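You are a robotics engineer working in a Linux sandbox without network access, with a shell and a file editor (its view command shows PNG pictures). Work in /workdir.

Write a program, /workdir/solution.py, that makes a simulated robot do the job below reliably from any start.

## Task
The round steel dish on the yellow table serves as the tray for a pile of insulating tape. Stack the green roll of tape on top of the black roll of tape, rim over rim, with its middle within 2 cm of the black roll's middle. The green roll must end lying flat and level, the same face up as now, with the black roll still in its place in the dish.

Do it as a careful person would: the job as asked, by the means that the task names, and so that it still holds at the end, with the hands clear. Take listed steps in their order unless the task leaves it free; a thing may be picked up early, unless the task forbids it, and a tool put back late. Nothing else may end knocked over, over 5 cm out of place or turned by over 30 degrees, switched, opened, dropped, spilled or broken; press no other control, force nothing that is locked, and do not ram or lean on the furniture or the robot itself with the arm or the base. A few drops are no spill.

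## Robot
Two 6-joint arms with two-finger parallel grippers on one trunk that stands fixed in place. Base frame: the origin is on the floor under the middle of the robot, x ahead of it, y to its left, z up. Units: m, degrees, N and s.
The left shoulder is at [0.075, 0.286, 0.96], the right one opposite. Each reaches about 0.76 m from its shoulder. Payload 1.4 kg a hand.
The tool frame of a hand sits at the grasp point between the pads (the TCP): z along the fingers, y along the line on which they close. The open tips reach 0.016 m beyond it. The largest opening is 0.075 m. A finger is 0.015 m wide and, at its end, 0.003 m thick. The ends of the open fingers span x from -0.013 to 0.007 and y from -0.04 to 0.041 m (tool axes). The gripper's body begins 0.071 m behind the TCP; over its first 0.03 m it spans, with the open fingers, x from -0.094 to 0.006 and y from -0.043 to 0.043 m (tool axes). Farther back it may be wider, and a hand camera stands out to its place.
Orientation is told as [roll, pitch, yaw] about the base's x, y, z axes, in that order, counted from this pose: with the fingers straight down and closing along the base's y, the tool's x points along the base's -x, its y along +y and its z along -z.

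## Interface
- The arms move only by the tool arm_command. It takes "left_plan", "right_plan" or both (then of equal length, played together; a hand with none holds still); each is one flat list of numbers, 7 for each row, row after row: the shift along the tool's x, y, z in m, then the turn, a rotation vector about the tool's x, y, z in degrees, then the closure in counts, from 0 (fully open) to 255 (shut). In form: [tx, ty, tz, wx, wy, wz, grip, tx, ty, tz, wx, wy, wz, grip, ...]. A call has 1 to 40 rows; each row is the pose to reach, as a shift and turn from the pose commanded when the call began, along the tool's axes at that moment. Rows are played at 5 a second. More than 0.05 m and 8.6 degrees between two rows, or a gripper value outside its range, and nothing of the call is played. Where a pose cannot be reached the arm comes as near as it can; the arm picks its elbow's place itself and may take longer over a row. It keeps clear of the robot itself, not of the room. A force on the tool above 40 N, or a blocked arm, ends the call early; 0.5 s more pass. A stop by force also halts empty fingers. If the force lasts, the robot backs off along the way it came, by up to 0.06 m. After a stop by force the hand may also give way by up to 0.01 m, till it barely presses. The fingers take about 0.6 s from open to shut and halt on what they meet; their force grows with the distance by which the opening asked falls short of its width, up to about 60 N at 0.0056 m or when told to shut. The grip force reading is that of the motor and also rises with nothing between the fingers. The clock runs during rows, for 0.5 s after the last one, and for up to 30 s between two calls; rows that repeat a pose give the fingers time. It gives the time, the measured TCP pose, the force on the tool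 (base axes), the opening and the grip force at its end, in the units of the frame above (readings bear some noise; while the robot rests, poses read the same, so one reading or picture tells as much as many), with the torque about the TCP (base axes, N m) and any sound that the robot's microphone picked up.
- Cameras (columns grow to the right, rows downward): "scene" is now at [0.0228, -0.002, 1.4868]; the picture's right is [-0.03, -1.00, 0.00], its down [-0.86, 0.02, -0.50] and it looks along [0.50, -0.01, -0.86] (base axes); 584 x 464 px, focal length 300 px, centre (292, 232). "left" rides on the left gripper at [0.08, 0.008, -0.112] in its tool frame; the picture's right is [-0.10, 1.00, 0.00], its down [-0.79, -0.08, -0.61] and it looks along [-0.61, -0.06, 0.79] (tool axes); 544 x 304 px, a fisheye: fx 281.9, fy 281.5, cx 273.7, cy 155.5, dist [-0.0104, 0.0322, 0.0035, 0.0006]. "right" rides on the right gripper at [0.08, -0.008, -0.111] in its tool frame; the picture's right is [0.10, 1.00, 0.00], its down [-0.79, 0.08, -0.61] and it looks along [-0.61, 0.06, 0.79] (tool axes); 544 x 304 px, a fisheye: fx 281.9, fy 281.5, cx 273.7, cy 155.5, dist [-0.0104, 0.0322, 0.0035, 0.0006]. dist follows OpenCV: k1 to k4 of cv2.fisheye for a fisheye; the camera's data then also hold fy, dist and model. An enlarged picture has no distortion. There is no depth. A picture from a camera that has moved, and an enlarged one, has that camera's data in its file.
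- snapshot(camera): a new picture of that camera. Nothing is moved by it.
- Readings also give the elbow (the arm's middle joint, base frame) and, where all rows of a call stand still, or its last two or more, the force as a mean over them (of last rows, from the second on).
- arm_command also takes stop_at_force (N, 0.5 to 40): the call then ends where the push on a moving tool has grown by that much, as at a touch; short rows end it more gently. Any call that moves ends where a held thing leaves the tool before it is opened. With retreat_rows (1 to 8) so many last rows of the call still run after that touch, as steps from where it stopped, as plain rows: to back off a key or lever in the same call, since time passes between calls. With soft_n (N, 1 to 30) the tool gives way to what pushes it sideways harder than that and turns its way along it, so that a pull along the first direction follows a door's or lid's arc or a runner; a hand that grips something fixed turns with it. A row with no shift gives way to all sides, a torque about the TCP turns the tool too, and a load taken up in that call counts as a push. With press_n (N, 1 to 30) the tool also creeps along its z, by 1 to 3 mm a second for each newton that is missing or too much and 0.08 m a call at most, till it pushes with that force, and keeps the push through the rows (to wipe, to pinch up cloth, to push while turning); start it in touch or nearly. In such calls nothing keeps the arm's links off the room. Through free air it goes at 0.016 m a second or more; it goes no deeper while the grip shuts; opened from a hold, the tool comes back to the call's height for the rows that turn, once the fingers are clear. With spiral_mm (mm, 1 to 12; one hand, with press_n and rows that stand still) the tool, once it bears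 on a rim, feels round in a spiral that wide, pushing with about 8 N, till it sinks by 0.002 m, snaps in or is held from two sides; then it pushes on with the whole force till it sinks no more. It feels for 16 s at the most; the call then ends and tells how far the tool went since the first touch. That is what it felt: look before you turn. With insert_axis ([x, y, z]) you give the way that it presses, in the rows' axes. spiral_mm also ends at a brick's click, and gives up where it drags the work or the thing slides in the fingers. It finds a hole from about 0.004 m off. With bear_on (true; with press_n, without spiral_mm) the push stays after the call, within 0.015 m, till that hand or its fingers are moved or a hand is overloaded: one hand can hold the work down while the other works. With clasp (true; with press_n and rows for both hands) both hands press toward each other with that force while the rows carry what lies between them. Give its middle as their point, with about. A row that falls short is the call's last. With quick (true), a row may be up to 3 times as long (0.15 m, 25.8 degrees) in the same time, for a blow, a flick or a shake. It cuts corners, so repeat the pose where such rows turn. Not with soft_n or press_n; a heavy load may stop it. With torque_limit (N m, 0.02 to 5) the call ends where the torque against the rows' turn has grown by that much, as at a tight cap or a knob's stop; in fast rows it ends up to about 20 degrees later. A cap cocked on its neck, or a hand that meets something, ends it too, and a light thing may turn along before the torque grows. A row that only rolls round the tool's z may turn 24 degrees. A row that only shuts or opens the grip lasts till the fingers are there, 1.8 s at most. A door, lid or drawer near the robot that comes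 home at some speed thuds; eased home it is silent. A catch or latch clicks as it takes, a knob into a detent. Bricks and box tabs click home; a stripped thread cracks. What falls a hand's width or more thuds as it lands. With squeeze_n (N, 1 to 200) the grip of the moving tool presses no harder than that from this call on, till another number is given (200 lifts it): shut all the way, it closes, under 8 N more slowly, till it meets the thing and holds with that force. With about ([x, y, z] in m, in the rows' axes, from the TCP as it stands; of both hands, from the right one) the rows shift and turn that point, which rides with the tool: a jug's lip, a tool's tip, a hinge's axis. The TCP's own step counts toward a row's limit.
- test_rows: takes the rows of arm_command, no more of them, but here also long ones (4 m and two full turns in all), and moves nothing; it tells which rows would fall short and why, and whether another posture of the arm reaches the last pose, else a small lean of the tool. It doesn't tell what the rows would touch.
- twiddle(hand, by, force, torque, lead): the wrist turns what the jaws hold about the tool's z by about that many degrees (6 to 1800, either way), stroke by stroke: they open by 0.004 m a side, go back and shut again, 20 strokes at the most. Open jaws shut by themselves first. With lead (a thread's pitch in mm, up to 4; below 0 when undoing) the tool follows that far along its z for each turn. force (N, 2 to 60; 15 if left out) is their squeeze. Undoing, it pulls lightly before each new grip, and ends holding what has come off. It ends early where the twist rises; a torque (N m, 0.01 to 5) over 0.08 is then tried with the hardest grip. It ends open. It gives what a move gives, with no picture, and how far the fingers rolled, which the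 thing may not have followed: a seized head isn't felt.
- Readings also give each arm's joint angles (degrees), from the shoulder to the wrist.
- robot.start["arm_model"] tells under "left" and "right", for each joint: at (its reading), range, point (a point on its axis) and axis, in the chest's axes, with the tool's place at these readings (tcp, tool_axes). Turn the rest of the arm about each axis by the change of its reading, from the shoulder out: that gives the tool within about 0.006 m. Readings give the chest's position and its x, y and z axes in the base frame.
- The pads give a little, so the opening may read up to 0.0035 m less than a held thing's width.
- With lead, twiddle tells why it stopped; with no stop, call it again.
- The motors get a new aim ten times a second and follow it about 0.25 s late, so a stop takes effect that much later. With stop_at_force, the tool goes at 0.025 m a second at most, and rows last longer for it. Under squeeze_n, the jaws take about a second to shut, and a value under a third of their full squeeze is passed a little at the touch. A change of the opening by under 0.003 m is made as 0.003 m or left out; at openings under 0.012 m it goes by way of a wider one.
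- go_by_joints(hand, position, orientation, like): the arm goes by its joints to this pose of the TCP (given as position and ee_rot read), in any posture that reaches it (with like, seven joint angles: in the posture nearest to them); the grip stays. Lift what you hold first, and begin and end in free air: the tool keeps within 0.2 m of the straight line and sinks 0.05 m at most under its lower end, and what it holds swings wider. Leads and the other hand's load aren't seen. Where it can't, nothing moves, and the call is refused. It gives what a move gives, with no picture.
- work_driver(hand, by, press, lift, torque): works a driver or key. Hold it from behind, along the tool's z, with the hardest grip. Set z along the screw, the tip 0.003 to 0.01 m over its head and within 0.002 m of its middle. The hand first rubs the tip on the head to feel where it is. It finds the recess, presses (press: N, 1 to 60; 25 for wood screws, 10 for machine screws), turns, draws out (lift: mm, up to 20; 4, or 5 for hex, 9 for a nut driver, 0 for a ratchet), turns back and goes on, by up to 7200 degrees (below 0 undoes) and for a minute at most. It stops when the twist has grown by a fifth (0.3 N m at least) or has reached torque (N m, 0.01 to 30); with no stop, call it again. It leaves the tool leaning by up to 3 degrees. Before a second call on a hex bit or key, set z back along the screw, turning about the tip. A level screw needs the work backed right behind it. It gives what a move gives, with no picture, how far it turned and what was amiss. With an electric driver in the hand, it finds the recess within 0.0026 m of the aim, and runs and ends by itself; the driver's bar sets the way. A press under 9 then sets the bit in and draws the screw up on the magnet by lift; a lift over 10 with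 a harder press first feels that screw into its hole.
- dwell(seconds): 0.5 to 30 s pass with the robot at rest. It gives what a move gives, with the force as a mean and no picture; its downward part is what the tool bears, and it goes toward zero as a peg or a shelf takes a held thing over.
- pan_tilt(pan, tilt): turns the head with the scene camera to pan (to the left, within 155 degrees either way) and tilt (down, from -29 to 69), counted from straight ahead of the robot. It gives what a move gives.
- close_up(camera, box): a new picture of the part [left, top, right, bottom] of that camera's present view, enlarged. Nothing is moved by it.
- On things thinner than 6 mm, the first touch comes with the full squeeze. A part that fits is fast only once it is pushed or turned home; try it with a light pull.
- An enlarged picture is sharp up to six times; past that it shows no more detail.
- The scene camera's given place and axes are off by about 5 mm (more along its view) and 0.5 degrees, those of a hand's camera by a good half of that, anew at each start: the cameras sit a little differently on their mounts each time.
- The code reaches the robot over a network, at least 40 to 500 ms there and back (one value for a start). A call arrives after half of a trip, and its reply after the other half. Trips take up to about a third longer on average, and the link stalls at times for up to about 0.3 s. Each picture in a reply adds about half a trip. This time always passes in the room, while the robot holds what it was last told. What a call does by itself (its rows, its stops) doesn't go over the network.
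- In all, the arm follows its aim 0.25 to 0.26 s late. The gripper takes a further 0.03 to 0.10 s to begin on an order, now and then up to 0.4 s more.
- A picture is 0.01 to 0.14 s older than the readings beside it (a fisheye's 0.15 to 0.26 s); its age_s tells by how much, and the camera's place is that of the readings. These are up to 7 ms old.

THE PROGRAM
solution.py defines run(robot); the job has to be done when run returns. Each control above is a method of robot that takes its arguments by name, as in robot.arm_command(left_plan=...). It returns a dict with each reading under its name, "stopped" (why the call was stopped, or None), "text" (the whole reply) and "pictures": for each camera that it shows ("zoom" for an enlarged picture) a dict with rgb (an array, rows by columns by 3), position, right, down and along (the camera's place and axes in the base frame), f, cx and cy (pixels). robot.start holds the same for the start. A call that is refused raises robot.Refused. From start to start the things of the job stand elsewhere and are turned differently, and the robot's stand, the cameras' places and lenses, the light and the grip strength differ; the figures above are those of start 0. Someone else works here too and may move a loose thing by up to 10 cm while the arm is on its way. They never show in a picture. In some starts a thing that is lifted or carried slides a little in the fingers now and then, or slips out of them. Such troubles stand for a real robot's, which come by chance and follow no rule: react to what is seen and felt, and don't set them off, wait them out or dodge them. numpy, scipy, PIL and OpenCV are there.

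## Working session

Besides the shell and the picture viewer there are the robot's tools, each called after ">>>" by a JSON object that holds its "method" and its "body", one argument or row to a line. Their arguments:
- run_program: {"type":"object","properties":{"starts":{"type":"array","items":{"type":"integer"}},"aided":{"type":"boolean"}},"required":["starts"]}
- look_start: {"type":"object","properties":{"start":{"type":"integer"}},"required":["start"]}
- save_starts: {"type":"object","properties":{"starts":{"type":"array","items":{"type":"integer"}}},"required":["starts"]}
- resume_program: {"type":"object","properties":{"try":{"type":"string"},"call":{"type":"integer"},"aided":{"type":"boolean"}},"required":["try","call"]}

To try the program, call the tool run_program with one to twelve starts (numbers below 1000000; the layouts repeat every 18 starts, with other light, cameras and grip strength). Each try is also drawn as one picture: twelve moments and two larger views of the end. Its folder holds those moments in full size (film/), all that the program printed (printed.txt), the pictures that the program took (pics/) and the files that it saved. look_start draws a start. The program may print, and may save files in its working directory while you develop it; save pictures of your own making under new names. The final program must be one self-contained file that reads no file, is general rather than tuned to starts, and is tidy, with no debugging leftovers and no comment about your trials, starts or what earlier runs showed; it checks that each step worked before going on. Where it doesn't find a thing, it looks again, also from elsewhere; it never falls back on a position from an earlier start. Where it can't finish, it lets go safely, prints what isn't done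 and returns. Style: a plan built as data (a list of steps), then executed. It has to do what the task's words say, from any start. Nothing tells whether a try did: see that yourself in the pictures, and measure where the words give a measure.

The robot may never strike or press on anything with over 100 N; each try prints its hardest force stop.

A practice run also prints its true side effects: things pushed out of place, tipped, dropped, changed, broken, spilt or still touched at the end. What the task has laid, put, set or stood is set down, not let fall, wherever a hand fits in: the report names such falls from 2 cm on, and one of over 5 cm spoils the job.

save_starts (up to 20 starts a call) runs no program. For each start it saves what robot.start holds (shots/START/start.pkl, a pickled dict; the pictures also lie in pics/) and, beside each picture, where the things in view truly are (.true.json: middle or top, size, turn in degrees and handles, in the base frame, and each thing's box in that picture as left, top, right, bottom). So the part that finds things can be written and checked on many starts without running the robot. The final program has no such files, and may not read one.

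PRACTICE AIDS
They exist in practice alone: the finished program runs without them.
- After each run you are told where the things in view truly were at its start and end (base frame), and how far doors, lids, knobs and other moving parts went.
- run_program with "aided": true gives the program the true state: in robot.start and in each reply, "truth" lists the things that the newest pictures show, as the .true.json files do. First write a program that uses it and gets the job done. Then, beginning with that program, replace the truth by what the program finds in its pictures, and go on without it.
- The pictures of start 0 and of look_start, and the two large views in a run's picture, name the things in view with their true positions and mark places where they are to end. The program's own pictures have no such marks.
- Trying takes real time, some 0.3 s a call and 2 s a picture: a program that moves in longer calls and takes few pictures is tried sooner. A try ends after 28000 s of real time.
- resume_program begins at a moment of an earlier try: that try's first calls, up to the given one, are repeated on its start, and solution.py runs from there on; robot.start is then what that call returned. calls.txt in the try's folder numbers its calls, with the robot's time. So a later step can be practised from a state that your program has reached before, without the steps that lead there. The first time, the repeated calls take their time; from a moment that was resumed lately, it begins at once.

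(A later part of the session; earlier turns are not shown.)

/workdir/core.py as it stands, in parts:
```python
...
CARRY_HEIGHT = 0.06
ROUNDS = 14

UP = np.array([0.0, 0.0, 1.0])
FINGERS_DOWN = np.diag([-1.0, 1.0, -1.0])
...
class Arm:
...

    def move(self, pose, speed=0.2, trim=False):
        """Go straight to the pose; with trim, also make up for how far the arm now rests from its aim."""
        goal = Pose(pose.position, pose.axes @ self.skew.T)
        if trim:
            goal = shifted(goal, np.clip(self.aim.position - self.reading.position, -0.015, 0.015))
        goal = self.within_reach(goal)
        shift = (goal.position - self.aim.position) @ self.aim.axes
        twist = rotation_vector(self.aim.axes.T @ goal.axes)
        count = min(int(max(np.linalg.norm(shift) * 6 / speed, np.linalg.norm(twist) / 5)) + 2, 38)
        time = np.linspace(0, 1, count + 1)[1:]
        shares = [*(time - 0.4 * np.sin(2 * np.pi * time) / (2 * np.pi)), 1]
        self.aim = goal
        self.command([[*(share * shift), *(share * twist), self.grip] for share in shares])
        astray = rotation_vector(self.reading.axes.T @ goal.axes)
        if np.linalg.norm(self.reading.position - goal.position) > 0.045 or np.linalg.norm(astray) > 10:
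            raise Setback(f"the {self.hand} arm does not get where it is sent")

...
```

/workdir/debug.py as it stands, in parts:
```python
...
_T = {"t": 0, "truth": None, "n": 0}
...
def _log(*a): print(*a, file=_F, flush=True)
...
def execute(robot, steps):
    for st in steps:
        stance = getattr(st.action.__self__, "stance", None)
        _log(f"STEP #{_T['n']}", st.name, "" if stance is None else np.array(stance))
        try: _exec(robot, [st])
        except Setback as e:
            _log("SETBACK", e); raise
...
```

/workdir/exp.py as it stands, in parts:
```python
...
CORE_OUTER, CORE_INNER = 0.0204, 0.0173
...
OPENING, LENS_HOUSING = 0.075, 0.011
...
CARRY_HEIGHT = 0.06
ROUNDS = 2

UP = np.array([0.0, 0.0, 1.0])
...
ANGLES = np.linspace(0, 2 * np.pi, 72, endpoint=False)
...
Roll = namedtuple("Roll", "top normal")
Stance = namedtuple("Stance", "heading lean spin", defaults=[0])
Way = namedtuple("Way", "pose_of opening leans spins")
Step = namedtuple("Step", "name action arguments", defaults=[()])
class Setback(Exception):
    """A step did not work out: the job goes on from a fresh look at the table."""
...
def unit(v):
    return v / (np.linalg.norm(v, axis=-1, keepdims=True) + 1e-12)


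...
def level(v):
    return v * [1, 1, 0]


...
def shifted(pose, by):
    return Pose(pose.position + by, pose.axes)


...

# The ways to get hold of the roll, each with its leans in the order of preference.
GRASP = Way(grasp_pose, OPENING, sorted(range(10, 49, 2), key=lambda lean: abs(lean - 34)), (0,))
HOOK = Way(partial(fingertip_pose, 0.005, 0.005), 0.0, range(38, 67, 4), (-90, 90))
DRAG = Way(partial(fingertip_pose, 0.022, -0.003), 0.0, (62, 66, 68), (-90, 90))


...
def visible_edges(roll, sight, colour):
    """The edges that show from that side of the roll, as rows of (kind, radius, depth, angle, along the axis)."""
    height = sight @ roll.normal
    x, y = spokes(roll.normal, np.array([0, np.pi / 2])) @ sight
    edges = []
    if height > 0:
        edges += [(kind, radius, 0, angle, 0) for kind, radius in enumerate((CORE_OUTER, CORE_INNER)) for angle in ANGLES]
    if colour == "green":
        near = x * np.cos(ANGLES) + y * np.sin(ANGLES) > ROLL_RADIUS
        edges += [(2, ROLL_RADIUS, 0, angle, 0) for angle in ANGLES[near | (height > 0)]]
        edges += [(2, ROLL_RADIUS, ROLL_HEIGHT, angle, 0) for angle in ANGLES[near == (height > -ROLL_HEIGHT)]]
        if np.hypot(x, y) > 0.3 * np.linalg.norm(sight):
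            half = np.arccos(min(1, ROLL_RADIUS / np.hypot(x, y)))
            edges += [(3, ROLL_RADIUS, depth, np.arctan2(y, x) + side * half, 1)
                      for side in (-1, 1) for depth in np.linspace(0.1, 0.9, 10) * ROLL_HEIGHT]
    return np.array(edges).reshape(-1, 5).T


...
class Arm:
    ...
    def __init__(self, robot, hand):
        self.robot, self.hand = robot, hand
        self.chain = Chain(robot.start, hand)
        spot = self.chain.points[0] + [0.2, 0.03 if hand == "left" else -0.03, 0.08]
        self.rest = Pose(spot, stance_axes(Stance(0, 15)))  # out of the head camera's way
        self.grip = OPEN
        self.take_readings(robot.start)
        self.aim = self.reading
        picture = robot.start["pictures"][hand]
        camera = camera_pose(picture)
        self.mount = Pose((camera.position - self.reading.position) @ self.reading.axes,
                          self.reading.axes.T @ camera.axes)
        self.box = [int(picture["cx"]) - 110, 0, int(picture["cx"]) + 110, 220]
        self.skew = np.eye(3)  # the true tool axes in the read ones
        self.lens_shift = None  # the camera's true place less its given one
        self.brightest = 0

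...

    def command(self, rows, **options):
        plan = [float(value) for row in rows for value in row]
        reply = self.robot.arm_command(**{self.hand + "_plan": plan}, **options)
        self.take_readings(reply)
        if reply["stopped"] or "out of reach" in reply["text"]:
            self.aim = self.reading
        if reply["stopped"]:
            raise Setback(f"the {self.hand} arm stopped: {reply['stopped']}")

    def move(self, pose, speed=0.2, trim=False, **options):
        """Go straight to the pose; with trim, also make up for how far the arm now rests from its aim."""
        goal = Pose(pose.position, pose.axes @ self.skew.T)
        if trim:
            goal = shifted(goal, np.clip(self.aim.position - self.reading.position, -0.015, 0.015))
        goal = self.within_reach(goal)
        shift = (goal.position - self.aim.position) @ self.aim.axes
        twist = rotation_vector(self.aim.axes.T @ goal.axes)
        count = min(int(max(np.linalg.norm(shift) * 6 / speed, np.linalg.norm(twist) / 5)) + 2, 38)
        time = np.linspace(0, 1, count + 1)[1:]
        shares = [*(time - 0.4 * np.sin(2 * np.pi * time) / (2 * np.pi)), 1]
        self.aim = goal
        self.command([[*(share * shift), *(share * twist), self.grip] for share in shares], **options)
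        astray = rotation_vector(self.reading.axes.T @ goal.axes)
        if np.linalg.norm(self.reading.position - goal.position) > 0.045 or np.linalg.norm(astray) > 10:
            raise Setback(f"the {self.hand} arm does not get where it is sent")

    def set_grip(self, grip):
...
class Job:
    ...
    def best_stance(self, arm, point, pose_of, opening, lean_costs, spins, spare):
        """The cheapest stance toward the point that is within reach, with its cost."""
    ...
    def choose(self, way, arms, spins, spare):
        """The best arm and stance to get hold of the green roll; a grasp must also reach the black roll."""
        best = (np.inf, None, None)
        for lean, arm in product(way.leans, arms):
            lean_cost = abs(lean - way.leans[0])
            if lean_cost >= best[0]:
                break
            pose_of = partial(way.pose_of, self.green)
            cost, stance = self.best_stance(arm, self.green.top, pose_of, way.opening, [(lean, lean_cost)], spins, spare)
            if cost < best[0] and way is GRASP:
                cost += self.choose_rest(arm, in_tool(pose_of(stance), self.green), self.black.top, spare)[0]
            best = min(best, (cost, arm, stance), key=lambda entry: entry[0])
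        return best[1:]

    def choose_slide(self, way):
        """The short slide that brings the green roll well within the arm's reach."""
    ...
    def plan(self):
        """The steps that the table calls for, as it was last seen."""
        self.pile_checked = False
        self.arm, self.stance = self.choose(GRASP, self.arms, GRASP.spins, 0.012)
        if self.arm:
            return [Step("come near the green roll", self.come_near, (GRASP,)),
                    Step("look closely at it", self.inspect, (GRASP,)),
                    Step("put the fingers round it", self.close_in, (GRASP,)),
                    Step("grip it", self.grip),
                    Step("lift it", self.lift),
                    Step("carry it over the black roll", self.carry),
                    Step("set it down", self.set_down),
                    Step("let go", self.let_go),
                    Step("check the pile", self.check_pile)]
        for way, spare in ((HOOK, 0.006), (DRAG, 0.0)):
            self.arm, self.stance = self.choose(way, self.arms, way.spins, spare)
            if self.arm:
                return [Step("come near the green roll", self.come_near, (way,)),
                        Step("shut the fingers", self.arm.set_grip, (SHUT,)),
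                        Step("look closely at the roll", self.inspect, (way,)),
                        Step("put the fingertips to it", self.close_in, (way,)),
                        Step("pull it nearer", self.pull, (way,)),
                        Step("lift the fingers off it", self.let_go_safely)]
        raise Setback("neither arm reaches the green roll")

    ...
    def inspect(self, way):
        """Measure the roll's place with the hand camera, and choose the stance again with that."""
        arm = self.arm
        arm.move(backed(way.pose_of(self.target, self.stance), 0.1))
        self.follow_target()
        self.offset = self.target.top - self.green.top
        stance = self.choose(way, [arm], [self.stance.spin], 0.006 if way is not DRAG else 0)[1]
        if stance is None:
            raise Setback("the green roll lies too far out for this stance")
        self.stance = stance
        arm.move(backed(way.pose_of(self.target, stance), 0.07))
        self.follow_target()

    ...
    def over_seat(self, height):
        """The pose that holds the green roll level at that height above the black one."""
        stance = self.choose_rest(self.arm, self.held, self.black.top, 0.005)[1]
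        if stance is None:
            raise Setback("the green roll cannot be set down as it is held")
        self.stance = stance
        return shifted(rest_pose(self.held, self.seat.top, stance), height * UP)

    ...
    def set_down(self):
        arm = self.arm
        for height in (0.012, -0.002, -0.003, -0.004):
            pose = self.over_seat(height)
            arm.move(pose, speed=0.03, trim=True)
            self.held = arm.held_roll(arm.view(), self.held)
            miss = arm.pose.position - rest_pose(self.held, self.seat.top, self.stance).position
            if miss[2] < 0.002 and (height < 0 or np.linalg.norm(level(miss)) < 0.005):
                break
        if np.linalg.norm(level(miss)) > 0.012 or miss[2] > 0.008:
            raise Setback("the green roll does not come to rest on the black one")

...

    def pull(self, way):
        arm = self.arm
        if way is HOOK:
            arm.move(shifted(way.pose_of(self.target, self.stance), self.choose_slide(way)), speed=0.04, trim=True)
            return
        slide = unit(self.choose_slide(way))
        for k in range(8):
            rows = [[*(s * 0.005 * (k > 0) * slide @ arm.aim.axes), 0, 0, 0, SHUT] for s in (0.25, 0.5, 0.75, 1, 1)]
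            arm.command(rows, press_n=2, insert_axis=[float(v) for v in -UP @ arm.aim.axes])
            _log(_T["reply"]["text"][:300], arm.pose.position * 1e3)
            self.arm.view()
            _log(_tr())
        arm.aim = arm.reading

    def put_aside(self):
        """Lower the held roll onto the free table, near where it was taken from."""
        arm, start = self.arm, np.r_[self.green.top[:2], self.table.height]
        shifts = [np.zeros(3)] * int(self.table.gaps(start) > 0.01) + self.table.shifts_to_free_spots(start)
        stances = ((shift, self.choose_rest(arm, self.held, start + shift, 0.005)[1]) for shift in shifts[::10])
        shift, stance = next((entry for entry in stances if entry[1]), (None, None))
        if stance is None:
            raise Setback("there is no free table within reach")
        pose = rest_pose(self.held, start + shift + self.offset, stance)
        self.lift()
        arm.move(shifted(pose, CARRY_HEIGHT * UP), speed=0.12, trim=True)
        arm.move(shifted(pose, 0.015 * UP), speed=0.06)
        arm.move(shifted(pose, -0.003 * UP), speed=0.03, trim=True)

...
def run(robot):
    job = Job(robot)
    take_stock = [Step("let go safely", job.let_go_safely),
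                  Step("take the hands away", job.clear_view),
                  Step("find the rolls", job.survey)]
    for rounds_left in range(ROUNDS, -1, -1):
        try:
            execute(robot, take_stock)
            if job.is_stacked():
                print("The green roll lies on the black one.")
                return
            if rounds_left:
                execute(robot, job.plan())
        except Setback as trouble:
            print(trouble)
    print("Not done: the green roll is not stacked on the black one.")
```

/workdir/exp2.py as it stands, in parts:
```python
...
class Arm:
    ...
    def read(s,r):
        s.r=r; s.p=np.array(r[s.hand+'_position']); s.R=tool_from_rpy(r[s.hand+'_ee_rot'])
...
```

```bash
cd /workdir && cut -c1-260 runs/014_start21/log.txt
```

```text
STEP #0 let go safely 
STEP #0 take the hands away 
STEP #0 find the rolls 
  #5 survey green [ 836.2 -226.   762.9] [ 0.  0. 57.] black [610.7   0.4 783.6] [0.837, -0.224, 0.769] tilt 0 | [0.621, 0.001, 0.783] tilt 0
PLAN 6 right [-6.5 62.  90. ] swerve -12
STEP #5 come near the green roll [-6.5 62.  90. ]
  #6 42.8 move r to [ 677.6 -206.8  839.2] err [-6.  -3.  -1.3] [ 0.3  0.6 -0.3] F [-4.1, -1.5, 1.8] w 0.075 elb 98.6
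  calib right [ 0.4 -1.4  0.4]
  #7 locate green [ 838.5 -222.7  780.6] skew [ 1.3 -0.4 -0.8] share 1.0 [0.837, -0.224, 0.769] tilt 0 | [0.621, 0.001, 0.783] tilt 0
STEP #7 shut the fingers 
  #8 grip 255 0.0 35.2 [0.837, -0.224, 0.769] tilt 0 | [0.621, 0.001, 0.783] tilt 0
STEP #8 look closely at the roll [-6.5 62.  90. ]
  #9 46.2 move r to [ 715.  -207.5  838.1] err [-3.8  0.7  3.4] [ 0.1 -0.3 -0.4] F [-6.6, -0.6, 1.8] w 0.0 elb 86.3
  #10 locate green [ 837.2 -225.4  781.8] skew [ 1.2 -0.5 -1. ] share 0.95 [0.837, -0.224, 0.769] tilt 0 | [0.621, 0.001, 0.783] tilt 0
  #11 48.1 move r to [ 739.6 -233.7  825.2] err [-3.5  0.1  4.4] [ 0.5 -0.4 -0.6] F [-5.5, 0.6, 2.1] w 0.0 elb 74.2
  #12 locate green [ 838.4 -224.8  781.1] skew [ 1.2 -0.3 -0.5] share 0.98 [0.837, -0.224, 0.769] tilt 0 | [0.621, 0.001, 0.783] tilt 0
STEP #12 put the fingertips to it [ 5.5 62.  90. ]
  #13 50.1 move r to [ 769.8 -230.3  809. ] err [ 1.8 -2.6  0.5] [ 0.6 -0.4 -0.3] F [-14.0, -0.1, 4.5] w 0.0 elb 55.1
  #14 locate green [ 837.7 -223.7  781.8] skew [ 1.2 -0.3 -0.5] share 0.92 [0.837, -0.224, 0.769] tilt 0 | [0.621, 0.001, 0.783] tilt 0
  #15 52.3 move r to [ 801.7 -226.1  792.3] err [-4.3 -3.8  2.4] [ 0.7 -0.7 -0.2] F [-8.8, -0.4, 3.0] w 0.0 elb 31.0
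STEP #15 pull it nearer [ 5.5 62.  90. ]
  slide [-154.3   42.3    0. ]
time_s: 53.9
left_position: [0.2597, 0.3297, 0.999]
left_ee_rot: [0.2, -14.7, 0.2]
left_force: [1.0, -0.5, -0.3]
left_mean force: [0.72, -0.23, 0.41]
left_torque: [0.04, -0.01, 0.04]
left_gripper_width: 0.075
left_grasp_force: 0.1
left_joint angles: [-8.3, -19.1, 0.0, 115.3, 69.2, 88.2, -7.8]
left_e [ 801.7 -229.7  792.4]
[0.838, -0.224, 0.77] tilt 0 | [0.621, 0.001, 0.783] tilt 0
time_s: 55.7
left_position: [0.2597, 0.3296, 0.999]
left_ee_rot: [0.2, -14.7, 0.2]
left_force: [1.2, 0.6, 0.0]
left_torque: [0.06, -0.01, 0.04]
left_gripper_width: 0.075
left_grasp_force: 0.1
left_joint angles: [-8.3, -19.1, 0.0, 115.3, 69.2, 88.2, -7.8]
left_elbow: [-0.006, 0.2899, 1.2089]
right_po [ 802.4 -228.9  790.6]
[0.839, -0.224, 0.769] tilt 0 | [0.621, 0.001, 0.783] tilt 0
time_s: 57.4
left_position: [0.2597, 0.3296, 0.999]
left_ee_rot: [0.2, -14.7, 0.2]
left_force: [1.5, -0.6, -0.2]
left_torque: [0.02, 0.01, 0.05]
left_gripper_width: 0.075
left_grasp_force: 0.0
left_joint angles: [-8.3, -19.1, 0.0, 115.3, 69.2, 88.2, -7.8]
left_elbow: [-0.006, 0.2899, 1.2089]
right_p [ 801.9 -228.5  789.5]
[0.84, -0.224, 0.769] tilt 0 | [0.621, 0.001, 0.783] tilt 0
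time_s: 59.1
left_position: [0.2597, 0.3296, 0.999]
left_ee_rot: [0.2, -14.7, 0.2]
left_force: [0.9, 0.1, -0.3]
left_torque: [0.03, 0.02, 0.04]
left_gripper_width: 0.075
left_grasp_force: 0.1
left_joint angles: [-8.3, -19.1, 0.0, 115.3, 69.2, 88.2, -7.8]
left_elbow: [-0.006, 0.2899, 1.2089]
right_po [ 801.5 -228.4  788.4]
[0.84, -0.224, 0.769] tilt 0 | [0.621, 0.001, 0.783] tilt 0
time_s: 60.9
left_position: [0.2597, 0.3296, 0.999]
left_ee_rot: [0.2, -14.7, 0.2]
left_force: [0.3, 0.4, 0.2]
left_torque: [0.06, -0.01, 0.03]
left_gripper_width: 0.075
left_grasp_force: 0.1
left_joint angles: [-8.3, -19.1, 0.0, 115.3, 69.2, 88.2, -7.8]
left_elbow: [-0.006, 0.2899, 1.2089]
right_po [ 800.8 -228.1  787.3]
[0.84, -0.223, 0.77] tilt 0 | [0.621, 0.001, 0.783] tilt 0
time_s: 62.6
left_position: [0.2597, 0.3296, 0.999]
left_ee_rot: [0.2, -14.7, 0.2]
left_force: [0.7, -0.8, -0.3]
left_torque: [0.03, 0.03, 0.02]
left_gripper_width: 0.075
left_grasp_force: 0.2
left_joint angles: [-8.3, -19.1, 0.0, 115.3, 69.2, 88.2, -7.8]
left_elbow: [-0.006, 0.2899, 1.2089]
right_p [ 800.  -227.7  786.7]
[0.839, -0.223, 0.77] tilt 0 | [0.621, 0.001, 0.783] tilt 0
time_s: 64.3
left_position: [0.2597, 0.3296, 0.999]
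left_ee_rot: [0.2, -14.7, 0.2]
left_force: [1.1, -0.1, -0.5]
left_torque: [0.04, 0.02, 0.05]
left_gripper_width: 0.075
left_grasp_force: 0.1
left_joint angles: [-8.3, -19.1, 0.0, 115.3, 69.2, 88.2, -7.8]
left_elbow: [-0.006, 0.2899, 1.2089]
right_p [ 798.4 -227.6  785.7]
[0.838, -0.223, 0.77] tilt 0 | [0.621, 0.001, 0.783] tilt 0
time_s: 66.0
left_position: [0.2597, 0.3296, 0.999]
left_ee_rot: [0.2, -14.7, 0.2]
left_force: [0.0, 0.0, 0.6]
left_torque: [0.03, 0.02, 0.04]
left_gripper_width: 0.075
left_grasp_force: 0.0
left_joint angles: [-8.3, -19.1, 0.0, 115.3, 69.2, 88.2, -7.8]
left_elbow: [-0.006, 0.2899, 1.2089]
right_pos [ 797.5 -228.1  786.1]
[0.838, -0.223, 0.769] tilt 0 | [0.621, 0.001, 0.783] tilt 0
STEP #31 lift the fingers off it [ 5.5 62.  90. ]
  #32 grip 255 0.0 35.4 [0.838, -0.223, 0.769] tilt 0 | [0.621, 0.001, 0.783] tilt 0
   SETBACK move the right arm does not get where it is sent [0.835, -0.225, 0.769] tilt 0 | [0.621, 0.001, 0.783] tilt 0
SETBACK could not lift the fingers off it: the right arm does not get where it is sent
STEP #33 let go safely [ 5.5 62.  90. ]
  #34 grip 255 0.0 35.2 [0.835, -0.225, 0.769] tilt 0 | [0.621, 0.001, 0.783] tilt 0
   SETBACK move the right arm does not get where it is sent [0.835, -0.225, 0.769] tilt 0 | [0.621, 0.001, 0.783] tilt 0
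SETBACK could not let go safely: the right arm does not get where it is sent
STEP #35 let go safely [ 5.5 62.  90. ]
  #36 grip 255 0.0 35.0 [0.835, -0.225, 0.769] tilt 0 | [0.621, 0.001, 0.783] tilt 0
   SETBACK move the right arm does not get where it is sent [0.835, -0.225, 0.769] tilt 0 | [0.621, 0.001, 0.783] tilt 0
SETBACK could not let go safely: the right arm does not get where it is sent
```

View /workdir/runs/014_start21/film.png

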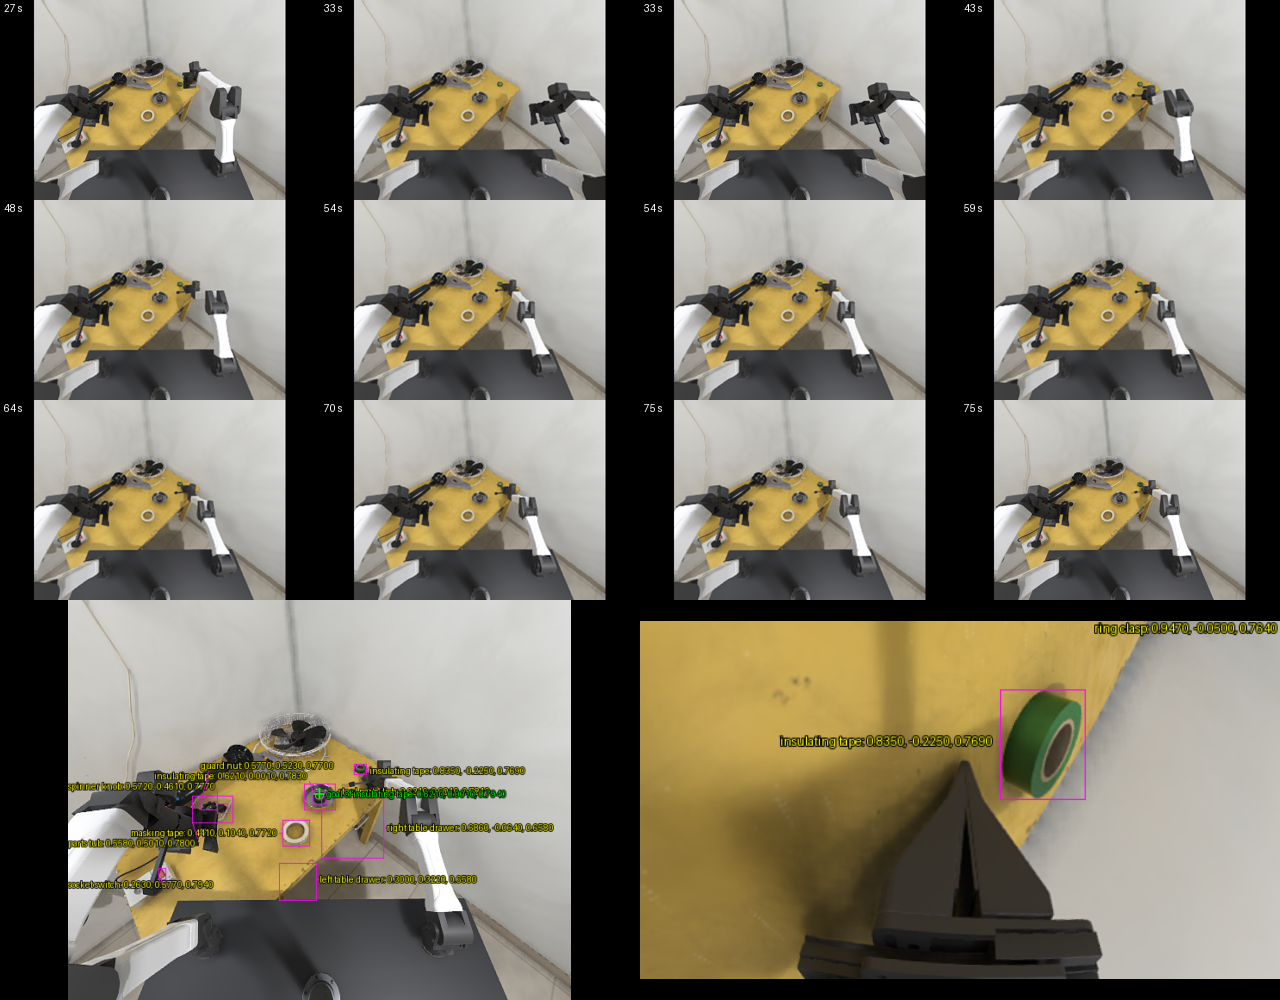

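```bash
cd /workdir && grep -h -A3 "pull it nearer" runs/009*/log.txt runs/012*/log.txt | cut -c1-200 | head -40; python3 - <<'E'
s=open('exp.py').read()
a=s.index('    def pull(self, way):'); b=s.index('    def put_aside')
s=s[:a]+'''    def pull(self, way):
        pose = shifted(way.pose_of(self.target, self.stance), self.choose_slide(way))
        self.arm.move(pose, speed=0.04, trim=True)

'''+s[b:]
s=s.replace("partial(fingertip_pose, 0.022, -0.003)","partial(fingertip_pose, 0.021, 0.003)")
s=s.replace('''> 10:
            raise Setback(f"the {self.hand} arm does not get''','''> 10:
            self.aim = self.reading
            raise Setback(f"the {self.hand} arm does not get''')
open('exp.py','w').write(s.replace("ROUNDS = 2","ROUNDS = 4"))
E
cat exp.py debug.py > solution.py
```

```text
STEP #30 pull it nearer [-8.7 42.  90. ]
  slide [-91.7  92.2   0. ]
  #31 46.2 move r to [ 664.7 -162.1  785.9] err [ 8.9 -4.9  0.5] [ 0.5 -2.4 -0.5] F [5.4, 0.1, 0.1] w 0.0 elb 80.2
STEP #31 lift the fingers out of it [-8.7 42.  90. ]
--
STEP #17 pull it nearer [22.1 42.  90. ]
  slide [-58.7 -38.1   0. ]
  #18 32.7 move r to [639.  -72.7 787.9] err [6.  3.2 0.1] [ 0.8 -2.1 -0.3] F [5.4, 2.3, -0.8] w 0.0 elb 76.2
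STEP #18 lift the fingers out of it [22.1 42.  90. ]
--
STEP #17 pull it nearer [  2.7  38.  -90. ]
  slide [-83.3  99.8   0. ]
  #18 30.4 move r to [ 653.4 -168.   789.5] err [ 6.  -4.7 -0.5] [-0.1 -1.7 -0.5] F [6.1, 1.8, 0.0] w 0.0 elb 72.2
STEP #18 lift the fingers out of it [  2.7  38.  -90. ]
--
STEP #17 pull it nearer [22.2 42.  90. ]
  slide [-58.4 -38.5   0. ]
  #18 26.4 move r to [640.7 -71.4 788.2] err [6.6 7.3 1.2] [ 1.3 -2.5 -0.3] F [5.4, 2.1, -0.5] w 0.0 elb 74.9
STEP #18 lift the fingers out of it [22.2 42.  90. ]
```

>>> {"method": "resume_program", "body": {
  "try": "012_start21",
  "call": 19,
  "aided": true
}}

```text
start 21: the program ran to its end; ended at 186 s after 103 calls; force stops 0; side effects: none; picture: runs/015_start21/film.png
truly, at the start (base frame, m): insulating tape middle [0.752, -0.265, 0.769], turned 148.0 degrees; insulating tape middle [0.621, 0.001, 0.783], turned -45.0 degrees; masking tape middle [0.441, 0.104, 0.772], turned -45.0 degrees; steel parts dish middle [0.621, 0.001, 0.781], turned -45.0 degrees; left table drawer middle [0.3, 0.322, 0.658], slid to 0.0 (shut 0.0, open 0.34)
truly, at the end (base frame, m): insulating tape middle [0.623, 0.003, 0.802], turned 149.0 degrees; insulating tape middle [0.621, 0.002, 0.783], turned -45.0 degrees; socket switch middle [0.263, 0.577, 0.794], turned to -12.0 degrees (shut -12.0, open 12.0); left table drawer middle [0.3, 0.322, 0.658], slid to 0.0 (shut 0.0, open 0.34); masking tape middle [0.441, 0.104, 0.772], turned -45.0 degrees; spinner knob middle [0.572, 0.461, 0.777], turned -45.0 degrees; parts tub middle [0.558, 0.501, 0.78], turned 173.0 degrees; guard nut middle [0.577, 0.523, 0.77], turned -37.0 degrees
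truly, parts that move: left table drawer slides from 0 (shut) to 340 (open) mm: 0 at the start, 0 to 0 on the way, 0 at the end; socket switch turns from -12 (shut) to 12 (open) degrees: -12 at the start, -12 to -12 on the way, -12 at the end; right table drawer slides from 0 (shut) to 340 (open) mm: 0 at the start, 0 to 0 on the way, 0 at the end; ring clasp turns from 0 (shut) to 70 (open) degrees: 50 at the start, 50 to 50 on the way, 50 at the end
could not lift it: the right arm stopped: stopped in row 8 (right hand): the held thing left the tool; the commanded pose is now the measured one
The green roll lies on the black one.
```

```bash
cd /workdir && cut -c1-230 runs/015_start21/log.txt | sed 's/| \[0.621.*//' | head -110
```

```text
STEP #0 let go safely 
STEP #0 take the hands away 
STEP #0 find the rolls 
  #5 survey green [ 836.2 -226.   762.9] [ 0.  0. 57.] black [610.7   0.4 783.6] [0.837, -0.224, 0.769] tilt 0 
PLAN 6 right [-6.5 62.  90. ] swerve -12
STEP #5 come near the green roll [-6.5 62.  90. ]
  #6 42.7 move r to [ 678.6 -207.   833.2] err [-6.4 -2.2 -1.6] [ 0.1  0.7 -0.3] F [-4.1, -1.5, 1.8] w 0.075 elb 98.2
  calib right [ 0.4 -1.4  0.3]
  #7 locate green [ 838.4 -222.6  780.6] skew [ 1.3 -0.4 -0.8] share 1.0 [0.837, -0.224, 0.769] tilt 0 
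STEP #7 shut the fingers 
  #8 grip 255 0.0 39.4 [0.837, -0.224, 0.769] tilt 0 
STEP #8 look closely at the roll [-6.5 62.  90. ]
  #9 46.1 move r to [ 715.9 -207.5  832.1] err [-4.1  1.4  3.6] [ 0.2 -0.5 -0.4] F [-6.4, -0.5, 1.9] w 0.0 elb 86.0
  #10 locate green [ 837.2 -225.4  782. ] skew [ 1.1 -0.5 -1. ] share 0.94 [0.837, -0.224, 0.769] tilt 0 
  #11 47.9 move r to [ 740.6 -233.6  819.3] err [-3.6  0.5  4. ] [ 0.6 -0.5 -0.7] F [-3.2, 0.7, 2.5] w 0.0 elb 73.8
  #12 locate green [ 838.3 -224.8  781.1] skew [ 1.2 -0.3 -0.5] share 0.99 [0.837, -0.224, 0.769] tilt 0 
STEP #12 put the fingertips to it [ 5.5 62.  90. ]
  #13 49.7 move r to [ 770.7 -230.3  803. ] err [ 1.3 -2.1  1.7] [ 0.5 -0.4 -0.3] F [-6.5, 0.0, 2.8] w 0.0 elb 54.5
  #14 locate green [ 837.4 -223.8  781.9] skew [ 1.2 -0.3 -0.5] share 0.9 [0.837, -0.224, 0.769] tilt 0 
  #15 51.9 move r to [ 802.3 -226.2  786.4] err [-7.4 -3.5  3.9] [ 0.5 -1.  -0.2] F [-9.1, -0.4, 3.3] w 0.0 elb 34.3
STEP #15 pull it nearer [ 5.5 62.  90. ]
  slide [-154.3   42.3    0. ]
  #16 57.7 move r to [ 648.  -183.9  786.4] err [ -0.2  -3.6 -13.2] [ 0.2  0.  -0.6] F [6.0, 0.4, -5.8] w 0.0 elb 102.2
STEP #16 lift the fingers off it [ 5.5 62.  90. ]
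  #17 grip 255 0.0 39.2 [0.839, -0.224, 0.769] tilt 0 
  #18 61.1 move r to [ 638.9 -188.3  837.6] err [-2.9 -1.7 -8.1] [ 0.3  0.3 -0.2] F [3.0, -0.5, -2.8] w 0.0 elb 108.3
  #19 grip 0 0.075 0.1 [0.839, -0.224, 0.769] tilt 0 
  #20 65.5 move r to [ 592.2 -193.9  872.9] err [-2.2 -1.4 -7.3] [ 0.4  0.6 -0.3] F [3.4, -0.2, -2.9] w 0.075 elb 121.4
STEP #20 let go safely [ 5.5 62.  90. ]
STEP #20 take the hands away [ 5.5 62.  90. ]
  #21 67.1 move r to [ 555.2 -198.2  935. ] err [-0.3 -1.7 -4. ] [ 0.4  0.2 -0.3] F [3.1, 1.2, -1.8] w 0.075 elb 127.7
  #22 72.1 move r to [ 260.1 -330.1  999. ] err [-2.2  1.4 -3.3] [ 0.9  0.6 -0.6] F [0.4, 0.1, -0.1] w 0.075 elb 115.8
STEP #22 find the rolls [ 5.5 62.  90. ]
  #27 survey green [ 838.2 -225.7  763.3] [ 0.  0. 57.] black [610.4   0.4 784.1] [0.839, -0.224, 0.769] tilt 0 
PLAN 6 right [-6.5 62.  90. ] swerve -12
STEP #27 come near the green roll [-6.5 62.  90. ]
  #28 83.3 move r to [ 681.6 -206.   852.5] err [-6.2 -2.7 -0.7] [0.3 0.6 0. ] F [-5.6, -1.4, 2.7] w 0.075 elb 98.1
  #29 locate green [ 840.6 -222.6  780.9] skew [ 1.3 -0.5 -0.8] share 1.0 [0.839, -0.224, 0.769] tilt 0 
STEP #29 shut the fingers 
  #30 grip 255 0.0 39.4 [0.839, -0.224, 0.769] tilt 0 
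STEP #30 look closely at the roll [-6.5 62.  90. ]
  #31 86.7 move r to [ 718.1 -207.5  832.3] err [-4.4  1.4  4. ] [ 0.3 -0.5 -0.3] F [-5.2, 0.5, 2.5] w 0.0 elb 85.2
  #32 locate green [ 839.5 -225.2  781.9] skew [ 1.1 -0.5 -1. ] share 0.95 [0.839, -0.224, 0.769] tilt 0 
  #33 88.1 move r to [ 743.3 -213.1  819.3] err [-3.7  0.7  4.4] [ 0.3 -0.5 -0.5] F [-7.2, -0.7, 2.0] w 0.0 elb 74.8
  #34 locate green [ 839.6 -224.6  782. ] skew [ 1.2 -0.5 -0.9] share 0.91 [0.839, -0.224, 0.769] tilt 0 
STEP #34 put the fingertips to it [-6.5 62.  90. ]
  #35 89.8 move r to [ 772.3 -215.9  803.9] err [ 1.  -1.5  1.4] [ 0.5 -0.6 -0.5] F [-7.7, 0.1, 1.6] w 0.0 elb 57.7
  #36 locate green [ 839.2 -223.8  782.8] skew [ 1.2 -0.5 -0.9] share 0.87 [0.839, -0.224, 0.769] tilt 0 
  #37 92.0 move r to [ 804.4 -218.8  787.3] err [-0.6 -2.9  5.8] [ 0.7 -1.2 -0.5] F [-9.0, -0.2, 3.0] w 0.0 elb 32.7
STEP #37 pull it nearer [-6.5 62.  90. ]
  slide [-152.8   47.5    0. ]
  #38 98.0 move r to [ 651.6 -171.4  787.3] err [ 8.  -2.9  3.9] [ 1.3 -3.  -0.9] F [4.3, -0.6, -0.4] w 0.0 elb 101.0
STEP #38 lift the fingers off it [-6.5 62.  90. ]
  #39 grip 255 0.0 39.3 [0.699, -0.183, 0.77] tilt 0 
  #40 101.6 move r to [ 650.6 -173.3  855.4] err [-3.1 -2.5 -9.7] [ 0.2  0.9 -0.2] F [4.1, 0.1, -3.5] w 0.0 elb 106.5
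  #41 grip 0 0.075 0.1 [0.696, -0.183, 0.769] tilt 0 
  #42 106.5 move r to [ 603.1 -171.6  887.2] err [-1.8 -1.7 -7.1] [ 0.4  0.3 -0.2] F [3.3, 0.2, -1.6] w 0.075 elb 119.0
STEP #42 let go safely [-6.5 62.  90. ]
STEP #42 take the hands away [-6.5 62.  90. ]
  #43 108.1 move r to [ 565.8 -169.1  948. ] err [ 0.6 -1.6 -4.8] [ 0.5  0.3 -0.4] F [4.8, 1.8, -2.0] w 0.075 elb 124.6
  #44 113.5 move r to [ 260.1 -330.1  999. ] err [-2.8  2.3 -4.7] [ 0.8  1.  -0.2] F [0.6, 0.8, -1.7] w 0.075 elb 115.9
STEP #44 find the rolls [-6.5 62.  90. ]
  #49 survey green [ 691.8 -185.4  764.8] [ 0.  0. 57.] black [610.1   0.4 784.4] [0.696, -0.183, 0.769] tilt 0 
PLAN 9 right [22.3 40.   0. ] swerve 12
STEP #49 come near the green roll [22.3 40.   0. ]
  #50 120.2 move r to [ 604.5 -221.2  892.8] err [-5.7 -4.1 -0.4] [ 0.1  0.6 -0.9] F [-3.7, -0.8, 0.4] w 0.075 elb 77.8
  #51 locate green [ 697. -181.  778.] skew [0.2 0.6 0. ] share 0.95 [0.696, -0.183, 0.769] tilt 0 
STEP #51 look closely at it [22.3 40.   0. ]
  #52 121.8 move r to [ 632.2 -207.6  856.7] err [-6.6 -3.3 -0.8] [ 0.5  0.5 -0.3] F [-5.5, -1.1, -0.1] w 0.075 elb 73.4
  #53 locate green [ 696.3 -180.6  778.7] skew [0.2 0.6 0. ] share 0.97 [0.696, -0.183, 0.769] tilt 0 
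  #54 123.8 move r to [ 651.3 -199.   836.2] err [-3.3 -3.2  1.7] [ 0.7 -0.3 -0.1] F [-7.9, -0.9, 0.4] w 0.075 elb 61.9
  #55 locate green [ 695.9 -180.1  778.9] skew [0.1 0.6 0. ] share 0.94 [0.696, -0.183, 0.769] tilt 0 
STEP #55 put the fingers round it [22.3 38.   0. ]
  #56 125.6 move r to [ 669.7 -190.8  810.4] err [2.  0.3 1.5] [ 0.6 -0.4 -0.1] F [-8.4, -1.5, 0.7] w 0.075 elb 49.5
  #57 locate green [ 695.2 -179.1  779.4] skew [0.2 0.6 0. ] share 0.96 [0.696, -0.183, 0.769] tilt 0 
  #58 128.0 move r to [ 690.  -181.2  781.7] err [ 2.  -0.2  1.7] [ 0.6 -0.4  0. ] F [-13.9, -2.5, 1.6] w 0.075 elb 32.3
STEP #58 grip it [22.3 38.   0. ]
  #59 locate green [ 694.8 -178.7  779.8] skew [ 0.2  0.5 -0. ] share 0.97 [0.696, -0.183, 0.769] tilt 0 
  #60 grip 255 0.0608 51.0 [0.697, -0.183, 0.77] tilt 0 
STEP #60 lift it [22.3 38.   0. ]
   SETBACK move the right arm stopped: stopped in row 8 (right hand): the held thing left the tool; the commanded pose is now the measured one [0.684, -0.186, 0.769] tilt 0 
SETBACK could not lift it: the right arm stopped: stopped in row 8 (right hand): the held thing left the tool; the commanded pose is now the measured one
STEP #61 let go safely [22.3 38.   0. ]
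  #62 grip 255 0.0 37.4 [0.684, -0.186, 0.769] tilt 0 
  #63 135.5 move r to [ 672.6 -188.3  898. ] err [1.1 1.1 2. ] [ 0.1 -0.6 -0.1] F [-4.8, -0.6, -0.3] w 0.0 elb 25.0
  #64 grip 0 0.0748 0.2 [0.684, -0.186, 0.769] tilt 0 
  #65 140.3 move r to [ 644.3 -198.9  957.8] err [  1.3   1.8 -11. ] [-0.3  1.2 -0.2] F [9.1, 2.4, 1.5] w 0.0748 elb 32.6
STEP #65 take the hands away [22.3 38.   0. ]
  #66 143.9 move r to [ 260.1 -330.1  999. ] err [3.9 1.2 0.1] [ 0.1  0.  -0.1] F [2.6, 0.4, 1.3] w 0.0748 elb 115.2
STEP #66 find the rolls [22.3 38.   0. ]
  #71 survey green [ 678.5 -187.4  767.1] [ 0.  0. 57.] black [610.5   0.4 783.9] [0.684, -0.186, 0.769] tilt 0 
PLAN 9 right [22.3 38.   0. ] swerve 12
STEP #71 come near the green roll [22.3 38.   0. ]
  #72 150.5 move r to [ 598.1 -217.4  893.6] err [-0.3 -3.3  1.3] [-0.3  0.3 -0.9] F [-6.8, -1.1, -0.2] w 0.0748 elb 76.8
  #73 locate green [ 685.3 -183.5  778.1] skew [0.2 0.6 0. ] share 0.94 [0.684, -0.186, 0.769] tilt 0 
STEP #73 look closely at it [22.3 38.   0. ]
  #74 152.1 move r to [ 623.2 -209.   859.2] err [-1.6 -3.6  1.4] [-0.1  0.5 -0.3] F [-6.1, -0.3, 0.7] w 0.0748 elb 71.1
  #75 locate green [ 684.8 -182.9  778.5] skew [0.2 0.6 0. ] share 0.96 [0.684, -0.186, 0.769] tilt 0 
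  #76 154.0 move r to [ 641.9 -200.6  837.6] err [ 1.6 -2.3  4.1] [ 0.2 -0.6  0. ] F [-7.3, -2.2, 0.6] w 0.0748 elb 60.2
  #77 locate green [ 684.2 -182.3  779. ] skew [0.1 0.6 0.1] share 0.97 [0.684, -0.186, 0.769] tilt 0 
STEP #77 put the fingers round it [22.3 36.   0. ]
  #78 155.8 move r to [ 659.2 -192.6  811.4] err [ 0.7 -0.3  0.1] [ 0.3 -0.5  0.2] F [-10.2, -1.8, 0.1] w 0.0748 elb 52.5
  #79 locate green [ 684.  -181.9  779.2] skew [0.1 0.6 0. ] share 0.99 [0.684, -0.186, 0.769] tilt 0 
  #80 158.2 move r to [ 679.1 -183.9  781.6] err [3.  0.6 1.4] [ 0.3 -0.7  0.2] F [-15.5, -3.3, 1.7] w 0.0748 elb 36.5
STEP #80 grip it [22.3 36.   0. ]
  #81 locate green [ 684.  -181.2  779.4] skew [0.1 0.5 0. ] share 0.96 [0.684, -0.186, 0.769] tilt 0 
  #82 grip 255 0.0608 50.8 [0.686, -0.186, 0.77] tilt 0 
STEP #82 lift it [22.3 36.   0. ]
  #83 162.2 move r to [ 672.  -187.9  844.8] err [ -2.5  -1.1 -14.6] [-0.2  1.3 -0.3] F [8.4, 1.8, -0.7] w 0.0608 elb 39.0
  #84 held [0.9 0.1 7.6] lean/roll [36.6 -0.1] base [ 671.5 -187.3  822.8] share 0.93 [0.671, -0.189, 0.811] tilt 1 
```

```bash
cd /workdir && python3 - <<'E'
s=open('exp.py').read().replace("ROUNDS = 4","ROUNDS = 14")
def rep(a,b):
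    global s
    assert s.count(a)==1,(a,s.count(a))
    s=s.replace(a,b)
rep('"pose_of opening leans spins")','"pose_of opening leans spins spare")')
rep('''# The ways to get hold of the roll, each with its leans in the order of preference.
GRASP = Way(grasp_pose, OPENING, sorted(range(10, 49, 2), key=lambda lean: abs(lean - 34)), (0,))
HOOK = Way(partial(fingertip_pose, 0.005, 0.005), 0.0, range(38, 67, 4), (-90, 90))
DRAG = Way(partial(fingertip_pose, 0.021, 0.003), 0.0, (62, 66, 68), (-90, 90))
''','''# The ways to get hold of the roll: by its outside, in its hole, or on the near side of its face.
# Each has its leans in the order of preference, and the reach that the arm must have to spare.
GRASP = Way(grasp_pose, OPENING, sorted(range(10, 49, 2), key=lambda lean: abs(lean - 34)), (0,), 0.012)
HOOK = Way(partial(fingertip_pose, 0.005, 0.005), 0.0, range(38, 67, 4), (-90, 90), 0.006)
DRAG = Way(partial(fingertip_pose, 0.02, 0.003), 0.0, (58, 62, 66), (-90, 90), 0.0)
''')
rep('''    def move(self, pose, speed=0.2, trim=False, **options):''','''    def move(self, pose, speed=0.2, trim=False):''')
rep('''self.grip] for share in shares], **options)''','''self.grip] for share in shares])''')
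rep('''    def command(self, rows, **options):''','''    def command(self, rows, **options):''')
rep('self.choose(GRASP, self.arms, GRASP.spins, 0.012)','self.choose(GRASP, self.arms, GRASP.spins, GRASP.spare)')
rep('''        for way, spare in ((HOOK, 0.006), (DRAG, 0.0)):
            self.arm, self.stance = self.choose(way, self.arms, way.spins, spare)''','''        for way in (HOOK, DRAG):
            self.arm, self.stance = self.choose(way, self.arms, way.spins, way.spare)''')
rep('0.006 if way is not DRAG else 0)[1]','way.spare / 2)[1]')
rep('''        pose = shifted(way.pose_of(self.target, self.stance), self.choose_slide(way))
        self.arm.move(pose, speed=0.04, trim=True)
''','''        self.arm.move(shifted(way.pose_of(self.target, self.stance), self.choose_slide(way)), speed=0.04)
''')
rep('''            if miss[2] < 0.002 and (height < 0 or np.linalg.norm(level(miss)) < 0.005):
''','''            if miss[2] < 0.004 and (height < 0 or np.linalg.norm(level(miss)) < 0.005):
''')
rep('''        edges += [(kind, radius, 0, angle, 0) for kind, radius in enumerate((CORE_OUTER, CORE_INNER)) for angle in ANGLES]
''','''        edges += [(kind, radius, 0, angle, 0) for kind, radius in ((0, CORE_OUTER), (1, CORE_INNER))
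                  for angle in ANGLES]
''')
rep('''            pose_of = partial(way.pose_of, self.green)
            cost, stance = self.best_stance(arm, self.green.top, pose_of, way.opening, [(lean, lean_cost)], spins, spare)
''','''            pose_of, lean_costs = partial(way.pose_of, self.green), [(lean, lean_cost)]
            cost, stance = self.best_stance(arm, self.green.top, pose_of, way.opening, lean_costs, spins, spare)
''')
rep('''    for rounds_left in range(ROUNDS, -1, -1):
''','''    troubles = []
    for rounds_left in range(ROUNDS, -1, -1):
''')
rep('''            if rounds_left:
                execute(robot, job.plan())
        except Setback as trouble:
            print(trouble)
''','''            if rounds_left == 0 or any(troubles.count(trouble) >= PATIENCE for trouble in troubles):
                break
            execute(robot, job.plan())
        except Setback as trouble:
            print(trouble)
            troubles.append(str(trouble))
''')
rep('ROUNDS = 14\n','ROUNDS = 14\nPATIENCE = 5  # how often the same setback is borne\n')
open('core.py','w').write(s)
E
awk 'length>120' core.py
cat > inject.py <<'E'

# ======== development only: a drop on the way
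_carry = Job.carry
def _drop(self):
    if _T.get("dropped"): return _carry(self)
    _T["dropped"] = True
    arm = self.arm
    rng = np.random.default_rng(int(abs(self.robot.start["right_position"][0]) * 1e4) + SEED)
    dist = rng.uniform(*RANGE)
    self.seat = Roll(self.black.top + self.offset, UP)
    pose = self.over_seat(0.04)
    back = unit(level(arm.pose.position - pose.position))
    arm.move(shifted(pose, dist * back), speed=0.12, trim=True)
    _log("DROP at", dist)
    arm.command([[0, 0, 0, 0, 0, 0, 0]] * 3)
    arm.command([[0, 0, 0, 0, 0, 0, 255]] * 3)
    raise Setback("dropped")
Job.carry = _drop
E
(cat core.py debug.py inject.py; echo "SEED=0; RANGE=(0.02,0.08)") > solution.py
```

```text
(no output)
```

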